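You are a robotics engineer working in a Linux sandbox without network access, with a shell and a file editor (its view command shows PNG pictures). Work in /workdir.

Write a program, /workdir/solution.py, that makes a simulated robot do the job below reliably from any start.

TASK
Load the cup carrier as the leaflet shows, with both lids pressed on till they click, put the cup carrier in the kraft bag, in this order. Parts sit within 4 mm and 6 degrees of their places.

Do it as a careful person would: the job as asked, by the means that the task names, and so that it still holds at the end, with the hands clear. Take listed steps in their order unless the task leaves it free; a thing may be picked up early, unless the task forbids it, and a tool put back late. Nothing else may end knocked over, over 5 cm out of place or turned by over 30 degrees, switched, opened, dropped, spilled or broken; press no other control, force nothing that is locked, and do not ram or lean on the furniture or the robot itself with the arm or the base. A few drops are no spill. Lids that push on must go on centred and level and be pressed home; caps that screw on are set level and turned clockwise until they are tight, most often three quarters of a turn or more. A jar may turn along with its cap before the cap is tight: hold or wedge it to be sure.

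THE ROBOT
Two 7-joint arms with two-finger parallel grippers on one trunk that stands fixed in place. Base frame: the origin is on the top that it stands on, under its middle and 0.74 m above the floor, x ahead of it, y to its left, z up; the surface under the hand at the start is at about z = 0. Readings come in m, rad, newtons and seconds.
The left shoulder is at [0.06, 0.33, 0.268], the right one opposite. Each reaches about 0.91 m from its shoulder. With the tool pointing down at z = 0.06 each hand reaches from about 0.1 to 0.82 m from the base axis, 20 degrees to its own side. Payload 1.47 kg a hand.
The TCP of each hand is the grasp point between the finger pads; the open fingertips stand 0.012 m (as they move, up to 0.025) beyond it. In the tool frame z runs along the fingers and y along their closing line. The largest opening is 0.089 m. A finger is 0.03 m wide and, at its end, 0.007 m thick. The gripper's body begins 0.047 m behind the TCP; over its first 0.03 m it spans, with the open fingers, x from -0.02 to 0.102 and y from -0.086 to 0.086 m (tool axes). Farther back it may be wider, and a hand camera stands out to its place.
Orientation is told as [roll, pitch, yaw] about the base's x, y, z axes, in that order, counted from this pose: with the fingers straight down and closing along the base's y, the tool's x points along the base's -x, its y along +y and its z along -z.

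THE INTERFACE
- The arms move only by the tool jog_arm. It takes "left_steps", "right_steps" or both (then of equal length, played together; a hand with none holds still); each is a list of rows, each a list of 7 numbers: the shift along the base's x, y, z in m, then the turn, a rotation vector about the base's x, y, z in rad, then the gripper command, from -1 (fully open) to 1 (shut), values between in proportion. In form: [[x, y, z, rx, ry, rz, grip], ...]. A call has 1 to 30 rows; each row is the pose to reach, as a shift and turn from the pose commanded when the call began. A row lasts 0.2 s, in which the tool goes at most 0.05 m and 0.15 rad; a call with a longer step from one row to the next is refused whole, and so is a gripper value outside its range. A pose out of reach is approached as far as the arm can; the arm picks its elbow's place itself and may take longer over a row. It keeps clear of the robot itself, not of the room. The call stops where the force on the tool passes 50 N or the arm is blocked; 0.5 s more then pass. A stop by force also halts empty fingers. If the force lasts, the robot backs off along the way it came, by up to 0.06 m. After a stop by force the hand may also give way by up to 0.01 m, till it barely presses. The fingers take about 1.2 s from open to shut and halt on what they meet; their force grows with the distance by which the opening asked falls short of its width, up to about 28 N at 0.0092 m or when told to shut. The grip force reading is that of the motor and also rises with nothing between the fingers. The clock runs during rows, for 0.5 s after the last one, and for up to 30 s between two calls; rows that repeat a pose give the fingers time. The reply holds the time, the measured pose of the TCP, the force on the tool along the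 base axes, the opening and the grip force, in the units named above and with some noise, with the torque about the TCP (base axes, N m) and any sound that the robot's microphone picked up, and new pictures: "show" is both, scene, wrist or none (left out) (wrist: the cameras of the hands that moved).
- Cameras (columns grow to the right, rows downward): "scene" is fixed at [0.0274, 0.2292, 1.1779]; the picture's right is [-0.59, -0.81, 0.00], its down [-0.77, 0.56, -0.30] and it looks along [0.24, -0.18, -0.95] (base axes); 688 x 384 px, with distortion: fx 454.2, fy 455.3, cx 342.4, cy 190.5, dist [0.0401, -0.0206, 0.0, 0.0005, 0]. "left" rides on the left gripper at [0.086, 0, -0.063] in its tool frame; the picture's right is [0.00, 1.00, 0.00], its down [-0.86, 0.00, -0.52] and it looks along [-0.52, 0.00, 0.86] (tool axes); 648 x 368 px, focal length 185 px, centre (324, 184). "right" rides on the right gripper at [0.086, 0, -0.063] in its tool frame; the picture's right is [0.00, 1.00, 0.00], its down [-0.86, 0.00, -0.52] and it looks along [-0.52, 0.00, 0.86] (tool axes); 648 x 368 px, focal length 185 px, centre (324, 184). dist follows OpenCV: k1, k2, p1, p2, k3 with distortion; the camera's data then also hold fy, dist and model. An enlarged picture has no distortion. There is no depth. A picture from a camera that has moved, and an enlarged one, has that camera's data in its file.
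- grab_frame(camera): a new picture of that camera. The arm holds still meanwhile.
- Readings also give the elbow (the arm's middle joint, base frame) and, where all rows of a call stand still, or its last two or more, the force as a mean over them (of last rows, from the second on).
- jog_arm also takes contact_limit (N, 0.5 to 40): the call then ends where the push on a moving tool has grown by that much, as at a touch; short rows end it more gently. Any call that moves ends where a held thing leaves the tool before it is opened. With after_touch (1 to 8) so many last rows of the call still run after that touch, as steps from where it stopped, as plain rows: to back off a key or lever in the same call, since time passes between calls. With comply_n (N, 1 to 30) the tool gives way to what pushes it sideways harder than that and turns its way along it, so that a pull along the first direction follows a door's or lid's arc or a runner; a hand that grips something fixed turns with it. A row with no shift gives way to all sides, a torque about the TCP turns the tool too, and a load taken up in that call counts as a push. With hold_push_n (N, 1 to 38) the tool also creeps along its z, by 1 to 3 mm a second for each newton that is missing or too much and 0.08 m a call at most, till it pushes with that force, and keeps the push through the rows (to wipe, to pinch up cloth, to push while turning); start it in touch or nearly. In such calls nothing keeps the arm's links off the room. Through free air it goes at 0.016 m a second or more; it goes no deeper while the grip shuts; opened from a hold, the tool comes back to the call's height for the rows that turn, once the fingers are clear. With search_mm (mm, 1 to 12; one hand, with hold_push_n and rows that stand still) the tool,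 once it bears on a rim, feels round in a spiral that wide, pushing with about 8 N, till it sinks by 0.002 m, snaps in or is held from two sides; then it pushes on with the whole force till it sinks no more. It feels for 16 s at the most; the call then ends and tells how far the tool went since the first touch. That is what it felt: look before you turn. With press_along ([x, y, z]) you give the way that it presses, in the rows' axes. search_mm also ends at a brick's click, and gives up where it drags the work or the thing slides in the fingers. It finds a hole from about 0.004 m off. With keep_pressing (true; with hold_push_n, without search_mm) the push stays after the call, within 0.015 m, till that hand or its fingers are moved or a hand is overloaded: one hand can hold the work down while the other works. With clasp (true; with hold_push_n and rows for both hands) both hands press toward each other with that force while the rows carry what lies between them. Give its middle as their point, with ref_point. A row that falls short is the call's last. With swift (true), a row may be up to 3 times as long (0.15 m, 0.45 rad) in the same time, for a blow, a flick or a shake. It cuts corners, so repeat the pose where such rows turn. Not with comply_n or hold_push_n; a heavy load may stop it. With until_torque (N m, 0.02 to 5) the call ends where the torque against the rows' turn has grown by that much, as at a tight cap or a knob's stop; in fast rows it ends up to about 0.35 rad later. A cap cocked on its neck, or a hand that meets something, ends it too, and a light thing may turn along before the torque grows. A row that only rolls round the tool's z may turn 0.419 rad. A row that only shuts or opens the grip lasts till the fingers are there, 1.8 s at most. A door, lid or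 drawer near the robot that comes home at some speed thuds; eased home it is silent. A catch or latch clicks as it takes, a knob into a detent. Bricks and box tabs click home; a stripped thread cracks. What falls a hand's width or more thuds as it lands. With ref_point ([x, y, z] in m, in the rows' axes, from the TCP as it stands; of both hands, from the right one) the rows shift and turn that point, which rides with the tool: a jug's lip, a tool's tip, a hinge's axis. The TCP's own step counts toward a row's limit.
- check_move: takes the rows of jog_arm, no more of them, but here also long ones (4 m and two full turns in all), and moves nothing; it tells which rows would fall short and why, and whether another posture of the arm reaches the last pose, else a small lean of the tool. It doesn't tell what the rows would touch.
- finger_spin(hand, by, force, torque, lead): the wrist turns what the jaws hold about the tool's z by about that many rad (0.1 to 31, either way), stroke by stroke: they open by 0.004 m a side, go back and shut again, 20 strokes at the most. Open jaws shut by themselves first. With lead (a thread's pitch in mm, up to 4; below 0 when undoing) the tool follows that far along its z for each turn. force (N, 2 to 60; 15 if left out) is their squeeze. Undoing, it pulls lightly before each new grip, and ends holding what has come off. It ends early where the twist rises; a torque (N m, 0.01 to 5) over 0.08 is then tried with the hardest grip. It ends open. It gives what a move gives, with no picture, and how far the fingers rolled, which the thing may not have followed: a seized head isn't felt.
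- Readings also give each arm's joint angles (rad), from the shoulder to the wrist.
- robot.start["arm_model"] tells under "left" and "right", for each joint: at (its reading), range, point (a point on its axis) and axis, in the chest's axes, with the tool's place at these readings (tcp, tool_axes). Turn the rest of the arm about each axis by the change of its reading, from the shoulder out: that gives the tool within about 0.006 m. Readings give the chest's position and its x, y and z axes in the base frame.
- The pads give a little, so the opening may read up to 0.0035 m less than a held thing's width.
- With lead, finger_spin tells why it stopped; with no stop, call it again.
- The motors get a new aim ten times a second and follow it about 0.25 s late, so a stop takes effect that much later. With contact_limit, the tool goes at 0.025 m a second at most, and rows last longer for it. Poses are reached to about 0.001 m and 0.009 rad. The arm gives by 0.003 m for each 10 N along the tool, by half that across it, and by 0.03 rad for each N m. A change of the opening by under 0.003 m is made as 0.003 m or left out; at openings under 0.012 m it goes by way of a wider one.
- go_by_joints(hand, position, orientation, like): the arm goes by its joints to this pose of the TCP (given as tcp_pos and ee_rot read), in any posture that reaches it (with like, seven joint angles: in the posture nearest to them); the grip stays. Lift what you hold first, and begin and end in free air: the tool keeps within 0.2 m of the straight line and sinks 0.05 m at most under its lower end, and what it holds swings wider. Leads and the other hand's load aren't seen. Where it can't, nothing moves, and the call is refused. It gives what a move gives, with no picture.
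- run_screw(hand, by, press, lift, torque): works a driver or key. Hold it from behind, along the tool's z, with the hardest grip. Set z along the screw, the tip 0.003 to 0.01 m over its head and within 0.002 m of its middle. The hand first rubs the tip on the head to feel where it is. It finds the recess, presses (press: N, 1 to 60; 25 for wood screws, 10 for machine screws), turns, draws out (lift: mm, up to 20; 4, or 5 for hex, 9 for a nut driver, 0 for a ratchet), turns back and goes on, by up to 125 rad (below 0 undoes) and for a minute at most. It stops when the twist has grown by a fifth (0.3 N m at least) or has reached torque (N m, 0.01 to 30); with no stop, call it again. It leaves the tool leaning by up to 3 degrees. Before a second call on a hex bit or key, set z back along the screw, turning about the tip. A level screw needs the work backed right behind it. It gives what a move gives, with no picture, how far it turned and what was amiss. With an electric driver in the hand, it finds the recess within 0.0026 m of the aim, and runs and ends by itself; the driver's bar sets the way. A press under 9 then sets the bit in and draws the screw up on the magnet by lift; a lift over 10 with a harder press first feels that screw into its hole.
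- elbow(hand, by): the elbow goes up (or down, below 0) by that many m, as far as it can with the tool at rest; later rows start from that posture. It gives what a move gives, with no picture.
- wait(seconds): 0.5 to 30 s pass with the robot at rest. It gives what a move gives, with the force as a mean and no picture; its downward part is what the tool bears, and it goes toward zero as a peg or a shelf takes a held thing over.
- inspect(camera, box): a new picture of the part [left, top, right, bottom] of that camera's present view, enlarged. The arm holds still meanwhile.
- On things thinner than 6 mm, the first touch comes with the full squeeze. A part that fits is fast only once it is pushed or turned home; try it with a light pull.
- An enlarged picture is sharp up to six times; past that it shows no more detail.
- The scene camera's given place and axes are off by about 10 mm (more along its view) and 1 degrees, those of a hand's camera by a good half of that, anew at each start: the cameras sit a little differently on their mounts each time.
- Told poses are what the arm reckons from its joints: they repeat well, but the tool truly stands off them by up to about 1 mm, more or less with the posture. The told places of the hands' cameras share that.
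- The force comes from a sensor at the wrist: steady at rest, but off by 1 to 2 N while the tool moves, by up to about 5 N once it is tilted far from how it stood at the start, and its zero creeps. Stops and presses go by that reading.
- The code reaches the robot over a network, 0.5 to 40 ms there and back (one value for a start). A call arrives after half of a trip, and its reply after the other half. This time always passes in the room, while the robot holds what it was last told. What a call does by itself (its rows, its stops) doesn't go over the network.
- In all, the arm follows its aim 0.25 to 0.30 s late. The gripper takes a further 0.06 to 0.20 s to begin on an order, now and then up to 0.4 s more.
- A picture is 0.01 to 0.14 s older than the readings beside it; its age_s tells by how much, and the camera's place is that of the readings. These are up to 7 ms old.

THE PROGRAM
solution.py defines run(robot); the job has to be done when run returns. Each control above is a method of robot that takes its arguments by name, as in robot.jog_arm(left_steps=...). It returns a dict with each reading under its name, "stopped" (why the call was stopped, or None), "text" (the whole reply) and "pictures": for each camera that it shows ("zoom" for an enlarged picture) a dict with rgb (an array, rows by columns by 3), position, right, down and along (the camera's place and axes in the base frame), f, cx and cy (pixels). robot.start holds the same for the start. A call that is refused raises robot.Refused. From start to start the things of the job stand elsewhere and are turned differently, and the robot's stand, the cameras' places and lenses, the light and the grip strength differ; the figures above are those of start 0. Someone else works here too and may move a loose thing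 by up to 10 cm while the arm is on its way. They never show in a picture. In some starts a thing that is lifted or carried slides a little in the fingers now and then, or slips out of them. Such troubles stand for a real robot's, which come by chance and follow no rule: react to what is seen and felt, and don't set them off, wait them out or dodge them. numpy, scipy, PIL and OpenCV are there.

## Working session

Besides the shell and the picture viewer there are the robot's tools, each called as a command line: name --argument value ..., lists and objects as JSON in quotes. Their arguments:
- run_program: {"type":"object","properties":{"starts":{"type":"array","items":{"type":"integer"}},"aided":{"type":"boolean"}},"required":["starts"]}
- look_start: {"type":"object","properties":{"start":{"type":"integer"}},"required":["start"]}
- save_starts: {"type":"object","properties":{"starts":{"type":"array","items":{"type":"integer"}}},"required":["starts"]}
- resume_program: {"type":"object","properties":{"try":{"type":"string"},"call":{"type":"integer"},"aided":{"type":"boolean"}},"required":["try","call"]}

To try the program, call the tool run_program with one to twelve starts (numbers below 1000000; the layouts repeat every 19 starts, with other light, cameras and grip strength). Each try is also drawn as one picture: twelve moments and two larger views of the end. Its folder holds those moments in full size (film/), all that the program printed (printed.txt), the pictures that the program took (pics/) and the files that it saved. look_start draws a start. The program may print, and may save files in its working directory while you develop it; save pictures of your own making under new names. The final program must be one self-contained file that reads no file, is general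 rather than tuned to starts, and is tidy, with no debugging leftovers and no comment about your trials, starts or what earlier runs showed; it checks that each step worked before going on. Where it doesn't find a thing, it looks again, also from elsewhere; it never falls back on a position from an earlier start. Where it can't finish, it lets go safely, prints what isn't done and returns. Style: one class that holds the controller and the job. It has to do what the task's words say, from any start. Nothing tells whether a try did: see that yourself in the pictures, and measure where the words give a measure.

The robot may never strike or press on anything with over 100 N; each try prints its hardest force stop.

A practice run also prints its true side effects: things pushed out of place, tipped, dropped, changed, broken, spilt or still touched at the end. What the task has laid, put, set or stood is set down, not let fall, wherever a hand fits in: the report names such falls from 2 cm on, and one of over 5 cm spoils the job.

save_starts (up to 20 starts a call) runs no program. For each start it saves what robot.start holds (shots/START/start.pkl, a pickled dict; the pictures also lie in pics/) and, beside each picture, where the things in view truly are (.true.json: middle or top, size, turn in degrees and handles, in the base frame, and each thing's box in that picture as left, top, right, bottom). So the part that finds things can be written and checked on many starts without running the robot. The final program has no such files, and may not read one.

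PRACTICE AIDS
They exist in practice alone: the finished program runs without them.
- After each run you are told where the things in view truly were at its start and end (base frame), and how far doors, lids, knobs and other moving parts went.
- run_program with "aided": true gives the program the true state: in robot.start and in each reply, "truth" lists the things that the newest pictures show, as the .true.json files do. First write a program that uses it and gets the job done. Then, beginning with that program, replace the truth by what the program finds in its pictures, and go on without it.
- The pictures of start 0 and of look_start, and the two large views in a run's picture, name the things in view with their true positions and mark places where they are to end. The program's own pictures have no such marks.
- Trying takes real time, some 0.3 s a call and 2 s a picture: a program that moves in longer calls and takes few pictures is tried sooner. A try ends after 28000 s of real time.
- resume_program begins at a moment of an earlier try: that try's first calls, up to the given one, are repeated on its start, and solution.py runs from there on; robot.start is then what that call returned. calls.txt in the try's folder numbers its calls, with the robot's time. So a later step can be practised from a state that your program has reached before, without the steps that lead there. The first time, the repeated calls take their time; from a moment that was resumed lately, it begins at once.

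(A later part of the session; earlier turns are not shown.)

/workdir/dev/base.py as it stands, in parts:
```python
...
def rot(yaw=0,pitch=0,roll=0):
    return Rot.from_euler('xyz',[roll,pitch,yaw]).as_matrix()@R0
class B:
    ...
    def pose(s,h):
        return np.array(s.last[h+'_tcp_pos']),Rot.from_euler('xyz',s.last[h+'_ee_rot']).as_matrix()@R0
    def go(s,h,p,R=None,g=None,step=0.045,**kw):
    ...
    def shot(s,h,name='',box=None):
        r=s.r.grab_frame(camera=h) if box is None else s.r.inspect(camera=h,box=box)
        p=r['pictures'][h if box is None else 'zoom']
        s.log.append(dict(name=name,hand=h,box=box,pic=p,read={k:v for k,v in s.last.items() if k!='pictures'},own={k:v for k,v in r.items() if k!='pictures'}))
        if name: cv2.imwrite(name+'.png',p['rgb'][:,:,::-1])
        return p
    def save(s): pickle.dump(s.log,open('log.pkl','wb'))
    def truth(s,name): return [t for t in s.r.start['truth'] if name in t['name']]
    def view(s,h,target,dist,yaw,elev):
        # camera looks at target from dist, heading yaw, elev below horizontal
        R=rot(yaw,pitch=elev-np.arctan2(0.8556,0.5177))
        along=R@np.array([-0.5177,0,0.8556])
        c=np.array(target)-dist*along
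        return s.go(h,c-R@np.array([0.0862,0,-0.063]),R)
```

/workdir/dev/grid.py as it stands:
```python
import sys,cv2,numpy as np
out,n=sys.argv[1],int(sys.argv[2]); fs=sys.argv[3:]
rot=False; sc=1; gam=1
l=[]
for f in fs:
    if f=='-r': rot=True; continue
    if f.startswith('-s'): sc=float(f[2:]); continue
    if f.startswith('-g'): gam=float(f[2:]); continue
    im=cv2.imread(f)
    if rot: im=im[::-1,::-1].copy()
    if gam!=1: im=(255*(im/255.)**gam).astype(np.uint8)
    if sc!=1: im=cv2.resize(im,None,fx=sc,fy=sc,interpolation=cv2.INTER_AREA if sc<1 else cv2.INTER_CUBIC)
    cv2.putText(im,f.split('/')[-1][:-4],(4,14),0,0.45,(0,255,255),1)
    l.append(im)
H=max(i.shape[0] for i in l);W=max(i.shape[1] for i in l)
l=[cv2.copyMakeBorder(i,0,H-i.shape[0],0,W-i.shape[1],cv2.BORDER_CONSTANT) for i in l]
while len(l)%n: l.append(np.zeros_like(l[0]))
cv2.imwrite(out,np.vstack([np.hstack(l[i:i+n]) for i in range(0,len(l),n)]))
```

View /workdir/pics/a.png

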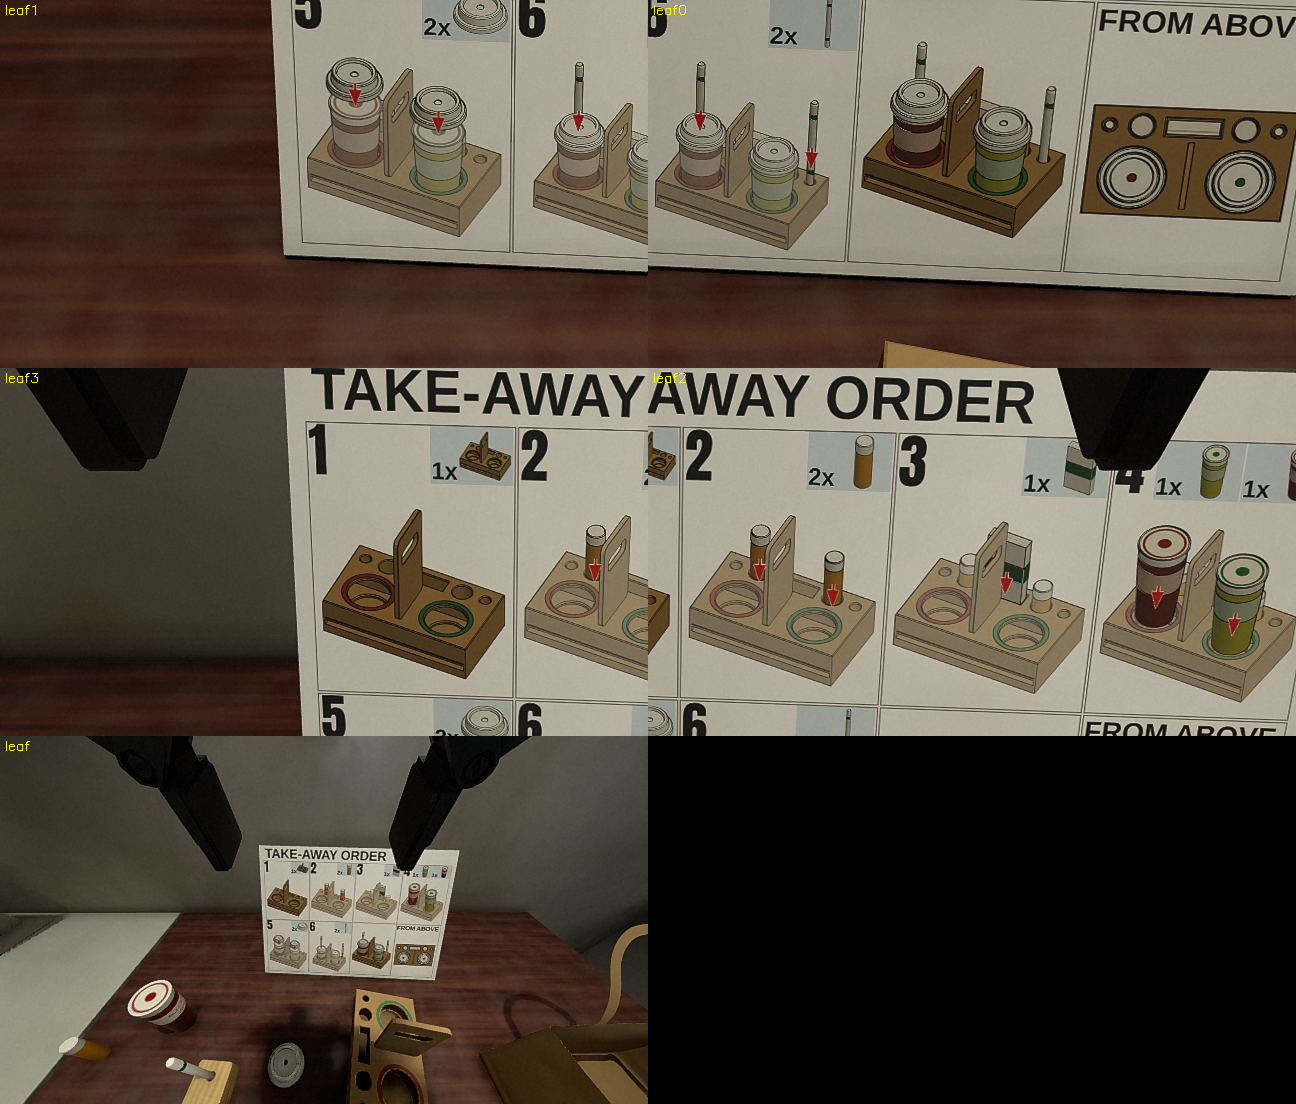

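View /workdir/pics/b.png

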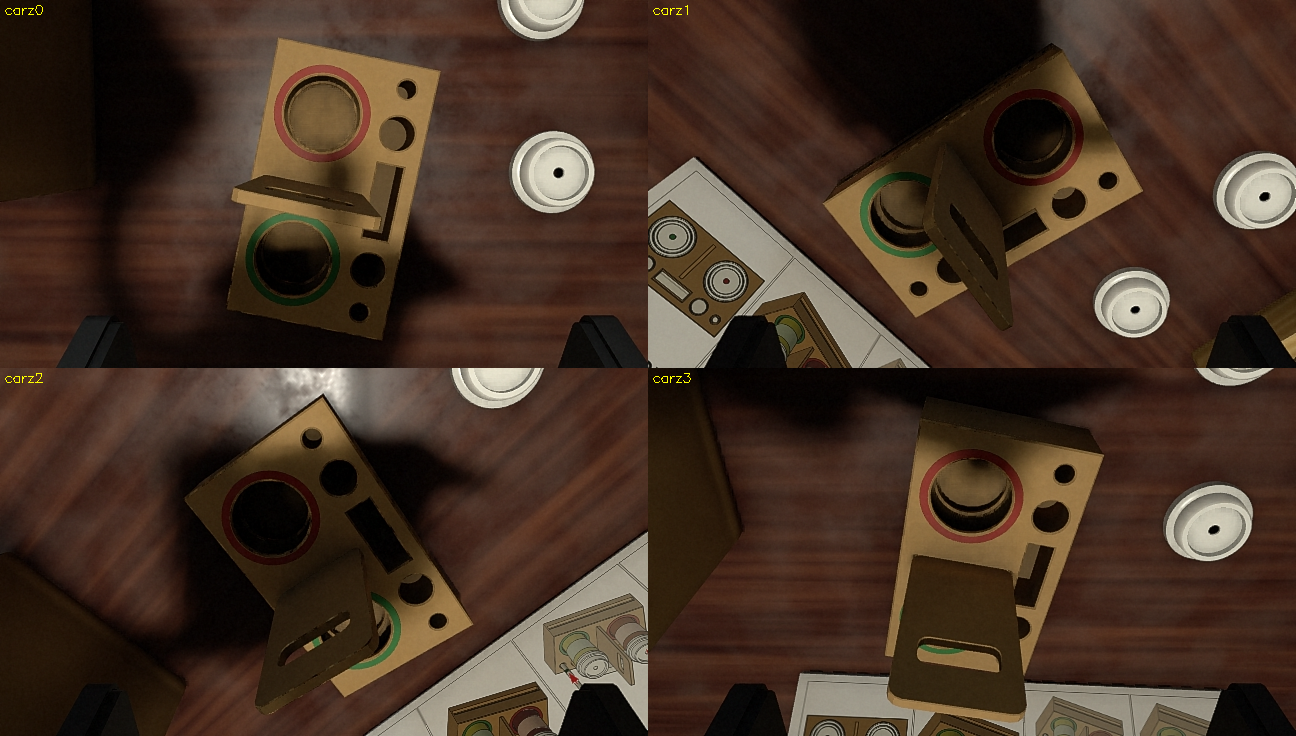

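```bash
cd /workdir; cat > dev/e2.py <<'E'
def run(robot):
    b=B(robot)
    r=robot.check_move(left_steps=[[-0.1,0.1,-0.1,0,0,0,-1],[-0.1,0.17,-0.45,0,0,0,-1],[-0.1,0.17,-0.45,0,0,3,-1],[0.6,0.17,-0.45,0,0,3,-1]])
    print({k:v for k,v in r.items() if k!='pictures'})
    r=robot.check_move(left_steps=[[-0.25,-0.15,-0.3,0,0,0,-1]])
    print(r['text'])
    b.go('left',[0.25,0.5,0.45])
    Z=[324-120,184-68,324+120,184+68]
    c=b.truth('carrier')[0]; cx,cy,_=c['centre']
    k=0
    for tg,d,yaw,el in [((cx,cy,0.05),0.40,0,1.5),((cx,cy,0.05),0.40,1.2,1.0),((cx,cy,0.05),0.42,2.2,1.2),((cx,cy,0.05),0.42,1.0,1.6),((cx,cy,0.05),0.40,-0.6,1.0),((cx,cy,0.05),0.40,0,0.9),
        ((0.255,-0.41,0.1),0.5,0,1.5),((0.255,-0.41,0.1),0.5,-1.0,1.0)]:
        b.view('right',tg,d,yaw,el); b.shot('right','r%d'%k); b.shot('right','rz%d'%k,Z if d<0.5 else [324-180,184-102,324+180,184+102]); k+=1
    b.go('right',[0.35,-0.35,0.5],rot(0))
    k=0
    for tg,d,yaw,el in [((0.25,0.2,0.05),0.40,0,1.5),((0.25,0.2,0.05),0.42,-1.2,1.0),((0.25,0.2,0.05),0.42,-2.2,1.1),((0.3,0.1,0.0),0.40,-1.0,1.4),((0.4,0.3,0.05),0.40,0.6,1.0),((0.4,0.3,0.05),0.40,0,0.9),
        ((0.35,-0.1,0.05),0.5,-1.4,0.7),((0.35,-0.1,0.05),0.45,-1.6,1.2)]:
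        b.view('left',tg,d,yaw,el); b.shot('left','l%d'%k); b.shot('left','lz%d'%k,Z); k+=1
    b.save()
E
cat dev/base.py dev/e2.py > solution.py
```

```text
(no output)
```

run_program --starts '[5]' --aided true

```text
start 5: the program ran to its end; ended at 42 s after 52 calls; force stops 0; side effects: none; picture: runs/004_start5/film.png
truly, at the start (base frame, m): cup carrier middle [0.347, -0.093, 0.089], turned -12.0 degrees; black tea cup middle [0.41, 0.303, 0.058], turned -78.0 degrees; syrup vial middle [0.353, 0.426, 0.035], turned 5.0 degrees; green tea cup middle [0.205, 0.323, 0.058], turned -161.0 degrees; syrup vial middle [0.111, 0.11, 0.035], turned -77.0 degrees; paper-wrapped straw middle [0.315, 0.193, 0.08], turned -94.0 degrees; paper-wrapped straw middle [0.265, 0.196, 0.08], turned -94.0 degrees; napkin bundle middle [0.19, 0.202, 0.05], turned 176.0 degrees; sip lid middle [0.2, 0.069, 0.01], turned 85.0 degrees; sip lid middle [0.335, 0.081, 0.01], turned -120.0 degrees; kraft bag middle [0.259, -0.41, 0.075]
truly, at the end (base frame, m): cup carrier middle [0.347, -0.093, 0.089], turned -12.0 degrees; black tea cup middle [0.41, 0.303, 0.058], turned -78.0 degrees; green tea cup middle [0.205, 0.323, 0.058], turned -161.0 degrees; syrup vial middle [0.111, 0.11, 0.035], turned -77.0 degrees; paper-wrapped straw middle [0.315, 0.193, 0.08], turned -94.0 degrees; paper-wrapped straw middle [0.265, 0.196, 0.08], turned -94.0 degrees; napkin bundle middle [0.19, 0.202, 0.05], turned 176.0 degrees; sip lid middle [0.2, 0.069, 0.01], turned 85.0 degrees; sip lid middle [0.335, 0.081, 0.01], turned -120.0 degrees; kraft bag middle [0.259, -0.41, 0.075]; leaflet middle [0.603, -0.057, 0.133], turned -93.0 degrees; straw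 stand middle [0.24, 0.198, 0.02], turned 176.0 degrees
0.0003] [0.0027 0.0017 0.0006] q [0.646, 0.037, -0.148, 1.632, 0.239, 1.888, -2.62] t 4.2
right go [ 0.3005 -0.2126  0.3259] err [-0.0005 -0.0002 -0.0001] [ 0.0005 -0.0024 -0.0011] q [1.773, -1.201, -0.665, 2.325, -0.648, 1.834, -3.056] t 6.8
right go [ 0.393  -0.1562  0.3645] err [-0.0352 -0.0219 -0.0147] [ 0.0792  0.0096 -0.3794] q [2.902, -1.67, -0.447, 1.937, -1.114, 2.733, -3.061] t 8.6
right go [ 0.3743 -0.0505  0.3701] err [-0.0353 -0.0221 -0.0142] [-0.0398 -0.1953 -0.3404] q [2.958, -1.1, -1.136, 1.429, -0.763, 2.438, -2.07] t 11.1
right go [ 0.2411 -0.0206  0.3259] err [-0.0358 -0.0216 -0.0152] [-0.0101 -0.0791 -0.381 ] q [2.358, -0.878, -0.771, 2.243, -0.646, 1.669, -0.384] t 14.3
right go [ 0.1918 -0.093   0.3117] err [-0.0352 -0.022  -0.0149] [ 0.0833 -0.0711 -0.374 ] q [2.368, -1.204, -0.522, 2.52, -0.688, 1.827, -0.735] t 15.9
right go [ 0.2676 -0.41    0.5034] err [-0.0363 -0.0221 -0.0148] [-0.1458 -0.0702 -0.3555] q [2.08, -1.326, -0.424, 1.503, -0.127, 2.77, -0.941] t 18.4
right go [ 0.1565 -0.2566  0.4601] err [-0.0356 -0.0219 -0.0146] [-0.0401 -0.0743 -0.3826] q [1.571, -1.129, -0.084, 2.103, -0.19, 2.236, -0.333] t 20.6
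right go [ 0.35 -0.35  0.5 ] err [-0.0352 -0.0216 -0.0155] [ 0.0259 -0.0675 -0.3807] q [2.203, -1.306, -0.278, 1.658, -0.815, 2.674, -1.382] t 22.8
left go [0.2697 0.2    0.3536] err [-0.0002 -0.0003 -0.0007] [ 0.0018 -0.0003  0.0011] q [1.248, -0.56, -0.641, 2.08, -0.01, 1.888, -2.398] t 25.0
left go [0.1996 0.3296 0.3427] err [-0.0003  0.0005 -0.0003] [-0.0022 -0.0062 -0.0029] q [1.74, -1.602, -0.328, 2.403, -0.459, 2.262, -2.908] t 27.6
left go [0.3142 0.2883 0.3552] err [-0.0144  0.0048 -0.0015] [-0.0169  0.0001  0.1224] q [3.051, -1.791, -0.115, 2.011, -0.358, 2.95, -2.491] t 30.8
left go [0.2942 0.109  0.3041] err [-0.0145  0.0052 -0.0015] [ 0.0122 -0.0456  0.1162] q [2.761, -1.405, -0.909, 1.953, -0.778, 2.334, -2.059] t 33.2
left go [0.2941 0.2276 0.3259] err [-0.0144  0.0053 -0.0012] [-0.0033 -0.0169  0.1256] q [1.977, -1.398, -0.599, 2.347, -0.719, 2.063, -0.93] t 36.2
left go [0.2448 0.3    0.3117] err [-0.0143  0.0048 -0.0018] [-0.0199 -0.0156  0.1192] q [2.014, -1.723, -0.332, 2.512, -0.644, 2.321, -1.4] t 37.8
left go [0.3023 0.1765 0.3401] err [-0.0146  0.0049 -0.0013] [-0.0152  0.0402  0.1154] q [2.539, -1.857, -0.387, 2.349, -0.962, 2.26, -2.574] t 40.6
left go [ 0.3526 -0.011   0.3925] err [-0.0145  0.0047 -0.0017] [-0.0089 -0.0141  0.1206] q [3.065, -1.066, -1.007, 1.445, -1.031, 2.286, -2.939] t 42.3
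```

```bash
cd /workdir/runs/004_start5; head -c 3000 printed.txt; python3 ../../dev/grid.py ../../pics/a.png 3 -g0.7 -s0.9 rz1.png rz6.png rz7.png lz0.png lz1.png lz3.png lz4.png lz5.png l6.png
```

```text
{'stopped': None, 'text': "left hand would fall short: row 2, 3, 4 (row 2: the arm would meet the robot's body; short by 0.153 m and 0.0 rad; no clear posture reaches the last pose from here)", 'left hand would fall short': "row 2, 3, 4 (row 2: the arm would meet the robot's body; short by 0.153 m and 0.0 rad; no clear posture reaches the last pose from here)", 'truth': [{'name': 'cup carrier', 'centre': [0.347, -0.093, 0.089], 'size': [0.194, 0.114, 0.177], 'yaw': -12.0, 'tilt': 0, 'foot_top_z': [0.0, 0.177], 'handles': [[0.344, -0.106, 0.164]]}, {'name': 'black tea cup', 'centre': [0.41, 0.303, 0.058], 'size': [0.06, 0.06, 0.115], 'yaw': -78.0, 'tilt': 0, 'foot_top_z': [0.0, 0.115]}, {'name': 'syrup vial', 'centre': [0.353, 0.426, 0.035], 'size': [0.022, 0.022, 0.07], 'yaw': 5.0, 'tilt': 0, 'foot_top_z': [0.0, 0.07]}, {'name': 'green tea cup', 'centre': [0.205, 0.323, 0.058], 'size': [0.06, 0.06, 0.115], 'yaw': -161.0, 'tilt': 0, 'foot_top_z': [0.0, 0.115]}, {'name': 'syrup vial', 'centre': [0.111, 0.11, 0.035], 'size': [0.022, 0.022, 0.07], 'yaw': -77.0, 'tilt': 0, 'foot_top_z': [0.0, 0.07]}, {'name': 'paper-wrapped straw', 'centre': [0.315, 0.193, 0.08], 'size': [0.01, 0.01, 0.15], 'yaw': -94.0, 'tilt': 0, 'foot_top_z': [0.005, 0.155]}, {'name': 'paper-wrapped straw', 'centre': [0.265, 0.196, 0.08], 'size': [0.01, 0.01, 0.15], 'yaw': -94.0, 'tilt': 0, 'foot_top_z': [0.005, 0.155]}, {'name': 'napkin bundle', 'centre': [0.19, 0.202, 0.05], 'size': [0.05, 0.014, 0.09], 'yaw': 176.0, 'tilt': 0, 'foot_top_z': [0.005, 0.095]}, {'name': 'sip lid', 'centre': [0.2, 0.069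, 0.01], 'size': [0.065, 0.065, 0.02], 'yaw': 85.0, 'tilt': 0, 'foot_top_z': [0.0, 0.02]}, {'name': 'sip lid', 'centre': [0.335, 0.081, 0.01], 'size': [0.065, 0.065, 0.02], 'yaw': -120.0, 'tilt': 0, 'foot_top_z': [0.0, 0.02]}, {'name': 'kraft bag', 'centre': [0.259, -0.41, 0.075], 'corners': [[0.165, -0.28, 0.027], [0.165, -0.54, 0.0], [0.345, -0.54, 0.0], [0.345, -0.28, 0.0]], 'top_z': 0.265}]}
left hand would fall short: row 1 (row 1: the arm would meet the robot's body; short by 0.044 m and 0.0 rad; no clear posture reaches the last pose from here; it does with the tool turned by [-0.524, 0.0, 0.0] rad about the base axes)
left go [0.25 0.5  0.45] err [ 0.0002  0.0001 -0.0003] [-0.002  0.     0.   ] q [1.038, -1.157, -0.525, 1.854, -0.646, 2.276, -2.787] t 2.6
right go [ 0.3667 -0.093   0.3536] err [ 0.0001 -0.0006 -0.0003] [0.0027 0.0017 0.0006] q [0.646, 0.037, -0.148, 1.632, 0.239, 1.888, -2.62] t 4.2
right go [ 0.3005 -0.2126  0.3259] err [-0.0005 -0.0002 -0.0001] [ 0.0005 -0.0024 -0.0011] q [1.773, -1.201, -0.665, 2.325, -0.648, 1.834, -3.056] t 6.8
right go [ 0.393  -0.1562  0.3645] err [-0.0352 -0.0219 -0.0147] [ 0.0792  0.0096 -0.3794] q [2.902, -1.67, -0.447, 1.937, -1.114, 2.733, -3.061] t 8.6
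right go [ 0.3743 -0.0505  0.3701] err [-0.0353 -0.0221 -0.0142] [-0.0398 -0.1953 -0.3404] q [2.958, -1.1, -1.136, 1.429, -0.763, 2.438, -2.07] t 11.1
right go [ 0.2411 -0.0206  0.32
```

View /workdir/pics/a.png

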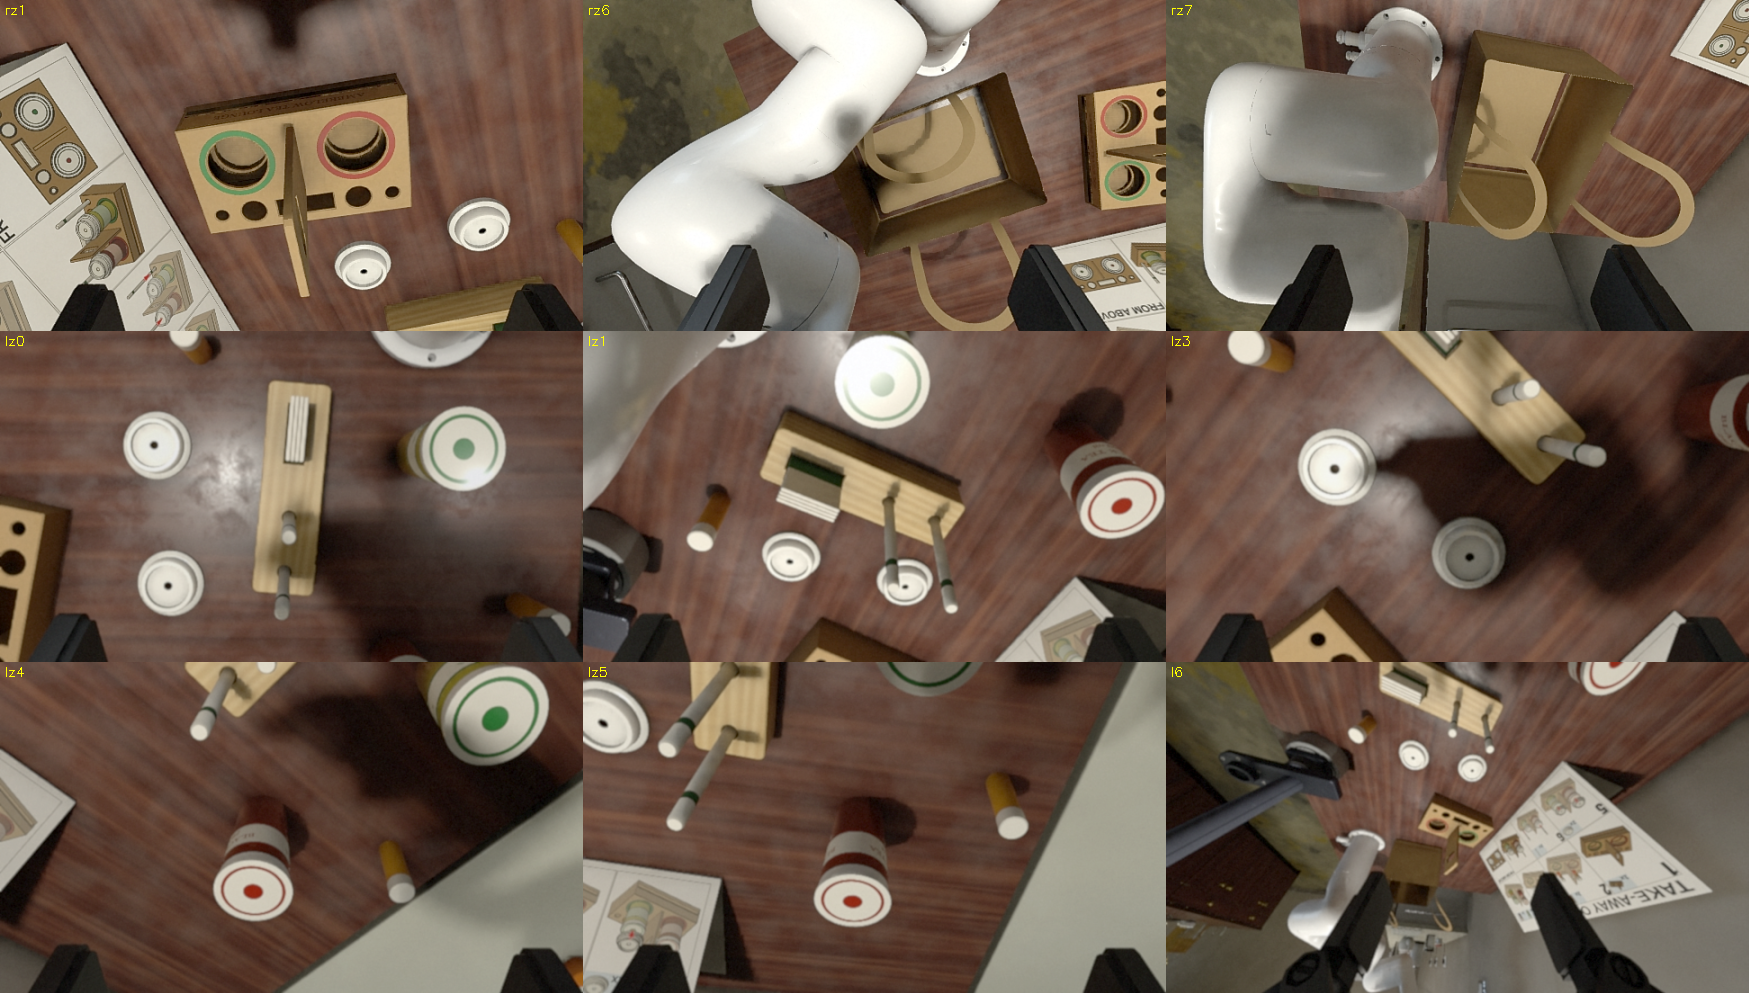

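```bash
cd /workdir; cat > dev/ba0.py <<'E'
import pickle,sys,cv2,numpy as np,time
from scipy.spatial.transform import Rotation as Rot
from scipy.optimize import least_squares
np.set_printoptions(precision=4,suppress=True,linewidth=200)
R0=np.diag([-1.,1,-1])
def camR(p):
    M=np.stack([p['right'],p['down'],p['along']],1); u,_,v=np.linalg.svd(M); return u@v
def feats(p):
    g=cv2.cvtColor(p['rgb'],cv2.COLOR_RGB2GRAY)
    g=(255*(g/255.)**0.6).astype(np.uint8)
    k,d=cv2.SIFT_create(contrastThreshold=0.015,enable_precise_upscale=True).detectAndCompute(g,None)
    return np.array([x.pt for x in k]),d
def calib(pics,off=0.5,fitf=False):
    F=[feats(p) for p in pics]
    A=[]
    for i in range(len(pics)):
        for j in range(i):
            if np.linalg.norm(pics[i]['position']-pics[j]['position'])<0.03: continue
            m=cv2.BFMatcher().knnMatch(F[i][1],F[j][1],k=2)
            for a,b in m:
                if a.distance<0.75*b.distance: A.append((i,j,*F[i][0][a.queryIdx],*F[j][0][a.trainIdx]))
    A=np.array(A); I=A[:,0].astype(int);J=A[:,1].astype(int)
    Rs=np.array([camR(p) for p in pics]);Cs=np.array([p['position'] for p in pics]);K=np.array([[p['f'],p['cx'],p['cy']] for p in pics])
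    def res(x):
        Rr=Rs@Rot.from_rotvec(x[:3]).as_matrix(); C=Cs+Rs@x[3:6]
        s=1+(x[6] if fitf else 0)
        def ray(I,uv):
            v=np.c_[(uv+off-K[I,1:])/K[I,:1]/s,np.ones(len(I))]; return np.einsum('nij,nj->ni',Rr[I],v)
        a=ray(I,A[:,2:4]);b=ray(J,A[:,4:6]);t=C[I]-C[J]
        na=np.cross(t,b);nb=np.cross(a,t)
        e=(a*na).sum(1)
        ga=np.einsum('nij,ni->nj',Rr[I],na)[:,:2]/K[I,:1];gb=np.einsum('nij,ni->nj',Rr[J],nb)[:,:2]/K[J,:1]
        return e/np.sqrt((ga**2).sum(1)+(gb**2).sum(1))
    x=np.zeros(7)
    for sc in(10,3,1,0.5):
        r=least_squares(lambda x:np.r_[res(x),x*10],x,loss='cauchy',f_scale=sc,x_scale=0.01); x=r.x
    e=res(x); ok=abs(e)<2
    print('n',len(e),ok.sum(),'med',np.median(abs(e[ok])),'x',x*1000)
    return x
if __name__=='__main__':
    L=pickle.load(open(sys.argv[1],'rb'))
    for h in('left','right'):
        P=[l for l in L if l['hand']==h]
        for l in P[::2]:
            p=l['pic'];Rt=Rot.from_euler('xyz',l['read'][h+'_ee_rot']).as_matrix()@R0
            print(Rt.T@(p['position']-l['read'][h+'_tcp_pos']),Rt.T@p['along'],p['age_s'])
        for off in (0,0.5):
          for ff in(False,True):
            t=time.time();calib([l['pic'] for l in P],off,ff)
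        calib([l['pic'] for l in P[::2]]);calib([l['pic'] for l in P[1::2]]);print(time.time()-t)
        calib([l['pic'] for l in P[:8]]);calib([l['pic'] for l in P[8:]])
E
python3 dev/ba0.py runs/004_start5/log.pkl
```

```text
[ 0.0868  0.0002 -0.0629] [-0.5188 -0.0003  0.8549] 0.088
[ 0.0862 -0.0003 -0.0632] [-0.5177  0.001   0.8556] 0.076
[ 0.086  -0.0002 -0.0633] [-0.5163  0.0003  0.8564] 0.104
[ 0.0866 -0.0002 -0.0633] [-0.5172  0.0005  0.8559] 0.092
[ 0.0866 -0.0001 -0.063 ] [-0.5184  0.0004  0.8552] 0.08
[ 0.0866 -0.     -0.0634] [-0.5189  0.0004  0.8548] 0.078
[ 0.0862 -0.0005 -0.0631] [-0.5174 -0.0006  0.8557] 0.1
[ 0.0864 -0.0009 -0.0632] [-0.5168  0.0014  0.8561] 0.087
n 6297 2411 med 0.2908646460131246 x [ 6.3543  4.2785 -9.2391 -3.0144 -1.2297  4.8355  0.    ]
n 6297 6297 med 0.0035854916673527405 x [       0.0063       -0.0136       -0.4624       -0.0003       -0.0002 -3116625.082  14371912.7976]
n 6297 2405 med 0.2489089860635564 x [ 7.0298  3.7225 -8.509  -3.522  -1.6842  4.8508  0.    ]
n 6297 6297 med 0.0071737732111014875 x [   -1235.8496       -0.3711       -0.5509       -0.0022  -886325.471   -308493.8979 14197227.689 ]
n 2478 1112 med 0.5733336002898617 x [ -9.0381  30.9133  -9.1961 -19.3594 -10.8822   5.4987   0.    ]
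n 1289 233 med 0.7284030139318748 x [128.2897  37.135   24.3503 -25.7083  51.83    16.2001   0.    ]
5.338679075241089
n 906 236 med 0.6279547930327942 x [ 26.6039  63.1686 202.5404 -35.9167  27.5131 -83.5386   0.    ]
n 2102 668 med 0.3563632926721725 x [134.0997  -4.383   49.3678 -11.7846  56.6954  19.3721   0.    ]
[ 0.0864 -0.0003 -0.0625] [-0.519   0.0014  0.8548] 0.088
[ 0.0866  0.0003 -0.0624] [-0.5175 -0.0005  0.8556] 0.096
[ 0.0861  0.0006 -0.0624] [-0.5172 -0.001   0.8559] 0.094
[ 0.0864  0.0001 -0.0625] [-0.5183  0.0004  0.8552] 0.092
[ 0.0861 -0.0007 -0.0626] [-0.5174  0.0005  0.8558] 0.077
[ 0.0867 -0.0005 -0.063 ] [-0.5181 -0.0008  0.8552] 0.074
[ 0.0863 -0.0002 -0.0623] [-0.5178  0.0014  0.8554] 0.096
[ 0.086  -0.0004 -0.0627] [-0.5175  0.0011  0.8557] 0.083
n 4504 1880 med 0.28175860316884543 x [ 6.7997 -4.5334 -0.5856 -4.508  -2.116   1.0961  0.    ]
n 4504 4504 med 0.006451907332214325 x [   -1043.2673       -0.4349       -0.8091        0.0004 -1155787.9245  -673178.8936  9990981.9431]
n 4504 1880 med 0.23948038753613657 x [ 7.25   -4.5983 -0.9207 -5.1987 -2.8159  1.575   0.    ]
n 4504 4504 med 0.006447572757551211 x [   -1043.269        -0.4364       -0.8113        0.0004 -1155809.3796  -673188.3349  9988305.7163]
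n 1783 903 med 0.21486201753808373 x [ 7.8609 -4.6991 -1.3455 -5.1956 -2.507   1.2533  0.    ]
n 910 335 med 0.3472677694936415 x [ 6.6144 -2.1005 -0.9365 -6.342  -3.2205  3.4571  0.    ]
4.194272518157959
n 1256 672 med 0.1820148797295229 x [ 7.192  -7.3607  1.1339 -3.7601 -2.9774  9.1632  0.    ]
n 914 93 med 0.6958404984302783 x [153.2796 197.2851 -18.8563 -45.3819 144.2965 104.6123   0.    ]
```

```bash
cd /workdir; cat > dev/kin.py <<'E'
class Kin:
    def __init__(s,m,chest=np.array([0,0,0.268])):
        s.at=np.array(m['at']);s.lo,s.hi=np.array(m['range']).T
        s.pt=np.array(m['point'])+chest; s.ax=np.array(m['axis']); s.ax/=np.linalg.norm(s.ax,axis=1)[:,None]
        s.tcp=np.array(m['tcp'])+chest; s.R=np.array(m['tool_axes']).T
    def fk(s,q):
        R=np.eye(3);t=np.zeros(3);P=[];A=[]
        for i in range(7):
            P.append(R@s.pt[i]+t);A.append(R@s.ax[i])
            Q=Rot.from_rotvec(A[-1]*(q[i]-s.at[i])).as_matrix()
            R=Q@R;t=Q@(t-P[-1])+P[-1]
        return R@s.tcp+t,R@s.R,np.array(P),np.array(A)
    def ik(s,p,R,q,n=100):
        q=np.array(q,float)
        for _ in range(n):
            a,Ra,P,A=s.fk(q)
            e=np.r_[p-a,0.3*Rot.from_matrix(R@Ra.T).as_rotvec()]
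            J=np.vstack([np.cross(A,a-P).T,0.3*A.T])
            d=J.T@np.linalg.solve(J@J.T+1e-4*np.eye(6),e)
            q=np.clip(q+d/max(1,abs(d).max()/0.2),s.lo,s.hi)
        return q,np.linalg.norm(e)
E
cat > dev/e3.py <<'E'
def run(robot):
    b=B(robot)
    K={h:Kin(robot.start['arm_model'][h]) for h in('left','right')}
    for h in K:
        print(h,'zero',*K[h].fk(np.zeros(7)),sep='\n')
    def rep(h):
        r=b.last; p,R=b.pose(h); a,Ra,P,A=K[h].fk(r[h+'_joint angles'])
        c=robot.grab_frame(camera=h)['pictures'][h]
        print('t',r['time'],'p',p,r[h+'_ee_rot'],'fk-p',(a-p)*1e3,'q',r[h+'_joint angles'],'cam',c['position'],c['along'],'rel',R.T@(c['position']-p)*1e3)
    b.go('right',[0.35,-0.35,0.45])
    b.go('left',[0.35,0.2,0.35])
    for i in range(5):
        rep('left'); b.last=robot.wait(seconds=0.5)
    print(b.last['text'])
    for p,yaw,q0 in [([0.35,0.1,0.35],0,[0.67,-0.3,0,1.8,0,1.6,-2.4]),([0.35,0.1,0.35],1.5,[0.67,-0.3,0,1.8,0,1.6,-0.9]),([0.35,0.1,0.35],3.0,[0.67,-0.3,0,1.8,0,1.6,0.6]),([0.35,0.1,0.35],3.0,[1.5,-0.5,-0.7,1.8,0,1.6,0.6]),([0.45,0.45,0.3],3.0,[-0.3,0,0,1.8,0,1.6,0.6]),([0.45,0.45,0.3],0,[-0.3,0,0,1.8,0,1.6,2.8]),([0.45,0.45,0.3],0.5,[-0.3,0,0,1.8,0,1.6,-2.8])]:
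        q,e=K['left'].ik(np.array(p),rot(yaw),q0)
        t=time.time()
        try:
            b.last=robot.go_by_joints(hand='left',position=p,orientation=[0,0,yaw],like=list(map(float,q)))
        except robot.Refused as x: print('refused',x)
        print('want',q,e,time.time()-t,b.last['stopped']); rep('left');b.last=robot.wait(seconds=0.5);rep('left')
    print(b.last['text'])
E
cat dev/base.py dev/kin.py dev/e3.py > solution.py
```

```text
(no output)
```

run_program --starts '[5]'

```text
start 5: the program ran to its end; ended at 38 s after 40 calls; force stops 0; side effects: none; picture: runs/005_start5/film.png
truly, at the start (base frame, m): cup carrier middle [0.347, -0.093, 0.089], turned -12.0 degrees; black tea cup middle [0.41, 0.303, 0.058], turned -78.0 degrees; syrup vial middle [0.353, 0.426, 0.035], turned 5.0 degrees; green tea cup middle [0.205, 0.323, 0.058], turned -161.0 degrees; syrup vial middle [0.111, 0.11, 0.035], turned -77.0 degrees; paper-wrapped straw middle [0.315, 0.193, 0.08], turned -94.0 degrees; paper-wrapped straw middle [0.265, 0.196, 0.08], turned -94.0 degrees; napkin bundle middle [0.19, 0.202, 0.05], turned 176.0 degrees; sip lid middle [0.2, 0.069, 0.01], turned 85.0 degrees; sip lid middle [0.335, 0.081, 0.01], turned -120.0 degrees; kraft bag middle [0.259, -0.41, 0.075]
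truly, at the end (base frame, m): cup carrier middle [0.347, -0.093, 0.089], turned -12.0 degrees; black tea cup middle [0.41, 0.303, 0.058], turned -78.0 degrees; syrup vial middle [0.353, 0.426, 0.035], turned 5.0 degrees; green tea cup middle [0.205, 0.323, 0.058], turned -161.0 degrees; syrup vial middle [0.111, 0.11, 0.035], turned -77.0 degrees; paper-wrapped straw middle [0.315, 0.193, 0.08], turned -94.0 degrees; paper-wrapped straw middle [0.265, 0.196, 0.08], turned -94.0 degrees; napkin bundle middle [0.19, 0.202, 0.05], turned 176.0 degrees; sip lid middle [0.2, 0.069, 0.01], turned 85.0 degrees; sip lid middle [0.335, 0.081, 0.01], turned -120.0 degrees; kraft bag middle [0.259, -0.41, 0.075]; straw stand middle [0.24, 0.198, 0.02], turned 176.0 degrees
63.3285]
want [-0.2503 -0.2407 -0.0431  2.0857 -0.0107  1.2963 -0.4308] 1.9661603818211375e-16 0.9685959815979004 None
t 23.6 p [0.4494 0.45   0.2999] [0.002, -0.002, 2.999] fk-p [-0.0816 -0.1288 -0.9535] q [-0.239, -0.239, -0.054, 2.086, -0.012, 1.299, -0.431] cam [0.5343 0.4381 0.363 ] [-0.5122  0.0732 -0.8558] rel [ 85.6031  -0.1594 -63.2718]
t 24.6 p [0.4497 0.4495 0.3001] [0.0, -0.002, 2.999] fk-p [0.1783 0.1565 0.5121] q [-0.237, -0.241, -0.054, 2.084, -0.014, 1.299, -0.429] cam [0.535  0.4375 0.3632] [-0.5117  0.0743 -0.8559] rel [ 86.0132  -0.2438 -63.2722]
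want [-0.3008 -0.2402  0.002   2.0855  0.0004  1.2962  2.8427] 3.76885304044741e-16 1.4126319885253906 None
t 29.1 p [0.4502 0.4501 0.3001] [0.002, -0.002, -0.002] fk-p [-0.2063 -0.4929 -0.3334] q [-0.323, -0.241, 0.023, 2.087, 0.005, 1.295, 2.836] cam [0.3635 0.4501 0.3631] [ 0.5194  0.     -0.8545] rel [ 86.5737  -0.0471 -63.1735]
t 30.1 p [0.4502 0.4502 0.2999] [0.002, -0.002, -0.004] fk-p [ 0.2648 -0.4462  0.0193] q [-0.323, -0.241, 0.023, 2.087, 0.005, 1.293, 2.834] cam [0.3635 0.4502 0.3629] [ 0.5191 -0.0007 -0.8547] rel [ 86.5731  -0.2205 -63.1738]
want [-0.2944 -0.2401 -0.0037  2.0855 -0.001   1.2962 -2.9393] 2.6405774331992877e-16 2.3768398761749268 None
t 37.3 p [0.4501 0.4502 0.3   ] [-0.002, -0.002, 0.499] fk-p [ 0.2828 -0.1917 -0.1388] q [-0.255, -0.241, -0.04, 2.087, -0.007, 1.293, -2.934] cam [0.3738 0.4091 0.3631] [ 0.4576  0.2462 -0.8544] rel [ 86.538    0.2983 -63.2739]
t 38.4 p [0.4501 0.4501 0.3   ] [-0.002, -0.002, 0.499] fk-p [ 0.2828 -0.0917 -0.1388] q [-0.255, -0.241, -0.04, 2.087, -0.007, 1.293, -2.934] cam [0.3739 0.409  0.3631] [ 0.4574  0.2465 -0.8544] rel [ 86.4502   0.2505 -63.2737]
time: 38.4
left_tcp_pos: [0.4501, 0.4501, 0.3]
left_ee_rot: [-0.002, -0.002, 0.499]
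left_contact_force: [-0.3, 0.2, 0.2]
left_mean force: [-0.28, 0.24, 0.21]
left_ft_torque: [-0.04, -0.04, 0.01]
left_grip_width: 0.0888
left_gripper_force: 0.0
left_joint angles: [-0.255, -0.241, -0.04, 2.087, -0.007, 1.293, -2.934]
left_elbow: [0.0412, 0.3269, 0.5651]
right_tcp_pos: [0.3501, -0.3495, 0.4506]
right_ee_rot: [0.0, 0.0, 0.0]
right_contact_force: [0.2, 0.2, 0.2]
right_mean force: [0.09, 0.23, 0.13]
right_ft_torque: [-0.05, 0.04, 0.0]
right_grip_width: 0.0888
right_gripper_force: 0.1
right_joint angles: [0.62, -0.606, -0.396, 1.873, -0.229, 1.831, -2.913]
right_elbow: [-0.0321, -0.42, 0.5368]
chest position: [0.0, -0.0002, 0.2679]
chest axes: [[1.0, 0.0, 0.0], [0.0, 1.0, 0.0], [0.0, 0.0, 1.0]]
```

```bash
cd /workdir; cat runs/005_start5/printed.txt | head -c 7000
```

```text
left
zero
[-0.041   0.33    1.1504]
[[-1.      0.0001  0.    ]
 [-0.0001 -1.     -0.    ]
 [ 0.     -0.      1.    ]]
[[ 0.06    0.33    0.268 ]
 [ 0.06    0.33    0.268 ]
 [ 0.0601  0.33    0.561 ]
 [ 0.1125  0.33    0.561 ]
 [ 0.035   0.33    0.9036]
 [ 0.035   0.33    0.9036]
 [-0.041   0.33    1.0006]]
[[ 0.      0.     -1.    ]
 [ 0.      1.      0.    ]
 [-0.      0.     -1.    ]
 [-0.0001  1.     -0.    ]
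 [-0.      0.     -1.    ]
 [-0.      1.      0.    ]
 [-0.      0.     -1.    ]]
right
zero
[-0.0409 -0.33    1.1504]
[[-1.      0.0001  0.0001]
 [-0.0001 -1.      0.    ]
 [ 0.0001  0.      1.    ]]
[[ 0.06   -0.33    0.268 ]
 [ 0.06   -0.33    0.268 ]
 [ 0.06   -0.33    0.5611]
 [ 0.1125 -0.33    0.561 ]
 [ 0.035  -0.33    0.9036]
 [ 0.035  -0.33    0.9036]
 [-0.041  -0.3299  1.0006]]
[[ 0.      0.      1.    ]
 [-0.      1.      0.    ]
 [ 0.0001  0.      1.    ]
 [ 0.      1.     -0.    ]
 [ 0.      0.      1.    ]
 [ 0.      1.     -0.    ]
 [ 0.0001  0.      1.    ]]
right go [ 0.35 -0.35  0.45] err [0.0001 0.0006 0.0006] [0. 0. 0.] q [0.62, -0.606, -0.396, 1.873, -0.229, 1.831, -2.913] t 2.6
left go [0.35 0.2  0.35] err [0.0002 0.0004 0.0008] [0.    0.002 0.   ] q [0.82, -0.567, -0.286, 2.182, -0.152, 1.511, -2.555] t 4.2
t 4.2 p [0.3502 0.2004 0.3508] [0.0, 0.002, 0.0] fk-p [ 0.2277 -0.1708 -0.3766] q [0.82, -0.567, -0.286, 2.182, -0.152, 1.511, -2.555] cam [0.2636 0.2    0.4141] [ 0.5163  0.0005 -0.8564] rel [ 86.7264  -0.4    -63.1267]
t 5.2 p [0.3501 0.1999 0.3506] [0.0, 0.0, 0.0] fk-p [-0.0303 -0.3626 -0.4832] q [0.82, -0.569, -0.284, 2.185, -0.152, 1.508, -2.553] cam [0.2635 0.1997 0.4138] [ 0.5184  0.0004 -0.8552] rel [ 86.6  -0.2 -63.2]
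t 6.2 p [0.3501 0.1999 0.3506] [0.0, 0.0, 0.0] fk-p [ 0.1    -0.0725 -0.4832] q [0.819, -0.569, -0.284, 2.185, -0.152, 1.508, -2.553] cam [0.2635 0.1997 0.4138] [ 0.5183  0.0005 -0.8553] rel [ 86.6  -0.2 -63.2]
t 7.2 p [0.3501 0.1999 0.3506] [0.0, 0.0, 0.0] fk-p [ 0.1    -0.0725 -0.4832] q [0.819, -0.569, -0.284, 2.185, -0.152, 1.508, -2.553] cam [0.2635 0.1997 0.4138] [ 0.5183  0.0005 -0.8553] rel [ 86.6  -0.2 -63.2]
t 8.3 p [0.3501 0.1999 0.3506] [0.0, 0.0, 0.0] fk-p [ 0.1    -0.0725 -0.4832] q [0.819, -0.569, -0.284, 2.185, -0.152, 1.508, -2.553] cam [0.2635 0.1997 0.4138] [ 0.5183  0.0005 -0.8553] rel [ 86.6  -0.2 -63.2]
time: 9.3
left_tcp_pos: [0.3501, 0.1999, 0.3506]
left_ee_rot: [0.0, 0.0, 0.0]
left_contact_force: [0.0, -0.1, 0.1]
left_mean force: [-0.05, -0.06, 0.15]
left_ft_torque: [0.01, 0.0, 0.01]
left_grip_width: 0.0888
left_gripper_force: 0.0
left_joint angles: [0.819, -0.569, -0.284, 2.185, -0.152, 1.508, -2.553]
left_elbow: [-0.008, 0.424, 0.5419]
right_tcp_pos: [0.3501, -0.3495, 0.4506]
right_ee_rot: [0.0, 0.0, 0.0]
right_contact_force: [0.0, 0.1, 0.0]
right_mean force: [0.0, 0.12, -0.02]
right_ft_torque: [-0.03, 0.01, 0.0]
right_grip_width: 0.0888
right_gripper_force: 0.0
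right_joint angles: [0.62, -0.606, -0.396, 1.873, -0.229, 1.831, -2.913]
right_elbow: [-0.0321, -0.42, 0.5369]
chest position: [0.0, -0.0002, 0.2679]
chest axes: [[1.0, 0.0, 0.0], [0.0, 1.0, 0.0], [0.0, 0.0, 1.0]]
want [ 0.6799 -0.3638 -0.0077  2.0536 -0.0028  1.4518 -2.4684] 1.759297107268951e-16 0.45307016372680664 None
t 10.5 p [0.3499 0.0994 0.3504] [0.0, 0.0, 0.0] fk-p [-0.2003  0.1232  0.214 ] q [0.686, -0.363, -0.012, 2.051, -0.003, 1.454, -2.466] cam [0.2637 0.0996 0.4137] [ 0.5174 -0.0003 -0.8557] rel [ 86.2   0.2 -63.3]
t 11.6 p [0.3497 0.0998 0.3503] [-0.002, 0.0, 0.0] fk-p [0.3945 0.3661 0.3517] q [0.686, -0.365, -0.014, 2.053, -0.003, 1.452, -2.468] cam [0.2636 0.1001 0.4136] [ 0.5175 -0.0012 -0.8557] rel [ 86.1      0.1734 -63.3005]
want [ 0.6799 -0.364  -0.0077  2.0537 -0.0028  1.4518 -0.9685] 2.5780528952078603e-16 1.1404271125793457 None
t 14.0 p [0.3497 0.1002 0.3503] [0.0, -0.002, 1.501] fk-p [-0.1726  0.2968 -0.2117] q [0.665, -0.365, 0.005, 2.054, 0.0, 1.454, -0.972] cam [0.3433 0.0143 0.4132] [ 0.0376  0.5173 -0.8549] rel [ 86.0112   0.3938 -63.0721]
t 15.0 p [0.3497 0.1001 0.3503] [0.0, -0.002, 1.499] fk-p [-0.1727  0.3968 -0.2117] q [0.665, -0.365, 0.005, 2.054, 0.0, 1.454, -0.974] cam [0.3432 0.0143 0.4132] [ 0.0386  0.5171 -0.855 ] rel [ 85.9193   0.3284 -63.072 ]
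want [ 0.68   -0.3641 -0.0076  2.0538 -0.0028  1.4518  0.5316] 4.006796702889605e-16 0.9597923755645752 None
t 17.5 p [0.3497 0.1    0.3501] [0.0, -0.002, 3.0] fk-p [ 0.2732 -0.0539 -0.6023] q [0.679, -0.363, -0.007, 2.054, -0.002, 1.452, 0.531] cam [0.4345 0.088  0.413 ] [-0.5116  0.0746 -0.8559] rel [ 85.5188  -0.0871 -63.0712]
t 18.5 p [0.3498 0.1    0.3501] [0.0, -0.002, 2.999] fk-p [ 0.1732 -0.0539 -0.6023] q [0.679, -0.363, -0.007, 2.054, -0.002, 1.452, 0.529] cam [0.4346 0.0879 0.413 ] [-0.5116  0.0753 -0.8559] rel [ 85.5329  -0.0737 -63.0712]
want [ 1.3985 -0.4499 -0.5645  2.0466 -0.2358  1.4848  0.7594] 5.665631182428523e-16 0.6397097110748291 None
t 20.0 p [0.3497 0.0998 0.35  ] [-0.001, 0.0, 2.999] fk-p [ 0.3976  0.4252 -0.3289] q [1.323, -0.431, -0.51, 2.049, -0.208, 1.477, 0.731] cam [0.4345 0.0874 0.4135] [-0.5101  0.0752 -0.8568] rel [ 85.7015   0.1597 -63.5002]
t 21.1 p [0.3497 0.0999 0.3501] [0.0, 0.002, 2.998] fk-p [ 0.008   0.0545 -0.2419] q [1.321, -0.431, -0.508, 2.049, -0.206, 1.477, 0.73] cam [0.4345 0.0875 0.4136] [-0.5099  0.0747 -0.857 ] rel [ 85.8285   0.1375 -63.3285]
want [-0.2503 -0.2407 -0.0431  2.0857 -0.0107  1.2963 -0.4308] 1.9661603818211375e-16 0.9685959815979004 None
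t 23.6 p [0.4494 0.45   0.2999] [0.002, -0.002, 2.999] fk-p [-0.0816 -0.1288 -0.9535] q [-0.239, -0.239, -0.054, 2.086, -0.012, 1.299, -0.431] cam [0.5343 0.4381 0.363 ] [-0.5122  0.0732 -0.8558] rel [ 85.6031  -0.1594 -63.2718]
t 24.6 p [0.4497 0.4495 0.3001] [0.0, -0.002, 2.999] fk-p [0.1783 0.1565 0.5121] q [-0.237, -0.241, -0.054, 2.084, -0.014, 1.299, -0.429] cam [0.535  0.4375 0.3632] [-0.5117  0.0743 -0.8559] rel [ 86.0132  -0.2438 -63.2722]
want [-0.3008 -0.2402  0.002   2.0855  0.0004  1.2962  2.8427] 3.76885304044741e-16 1.4126319885253906 None
t 29.1 p [0.4502 0.4501 0.3001] [0.002, -0.002, -0.002] fk-p [-0.2063 -0.4929 -0.3334] q [-0.323, -0.241, 0.023, 2.087, 0.005, 1.295, 2.836] cam [0.3635 0.4501 0.3631] [ 0.5194  0.     -0.8545] rel [ 86.5737  -0.0471 -63.1735]
t 30.1 p [0.4502 0.4502 0.2999] [0.002, -0.002, -0.004] fk-p [ 0.2648 -0.4462  0.0193] q [-0.323, -0.241, 0.023, 2.087, 0.005, 1.293, 2.834] cam [0.3635 0.4502 0.3629] [ 0.5191 -0.0007 -0.8547] rel [ 86.5731  -0.2205 -63.1738]
want [-0.2944 -0.2401 -0.0037  2.0855 -0.001   1.2962 -2.9393] 2.6405774331992877e-16 2.3768398761749268 None
t 37.3 p [0.4501 0.4502 0.3   ] [-0.002, -0.002, 0.499] fk-p [ 0.2828 -0.1917 -0.1388] q [-0.255, -0.241, -0.04, 2.087, -0.007, 1.293, -2.934] cam [0.3738 0.4091 0.3631] [ 0.4576  0.2462 -0.8544] rel [ 86.538    0.2983 -63.2739]
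t 38.4 p [0.4501 0.4501 0.3   ] [-0.002, -0.002, 0.499] fk-p [ 0.2828 -0.0917 -0.1388] q [-0.255, -0.241, -0.04, 2.087, -0.007, 1.293, -2.934] cam [0.3739 0.409  0.3631] [ 0.4574  0.2465 -0.8544] rel [ 86.4502   0.2
```

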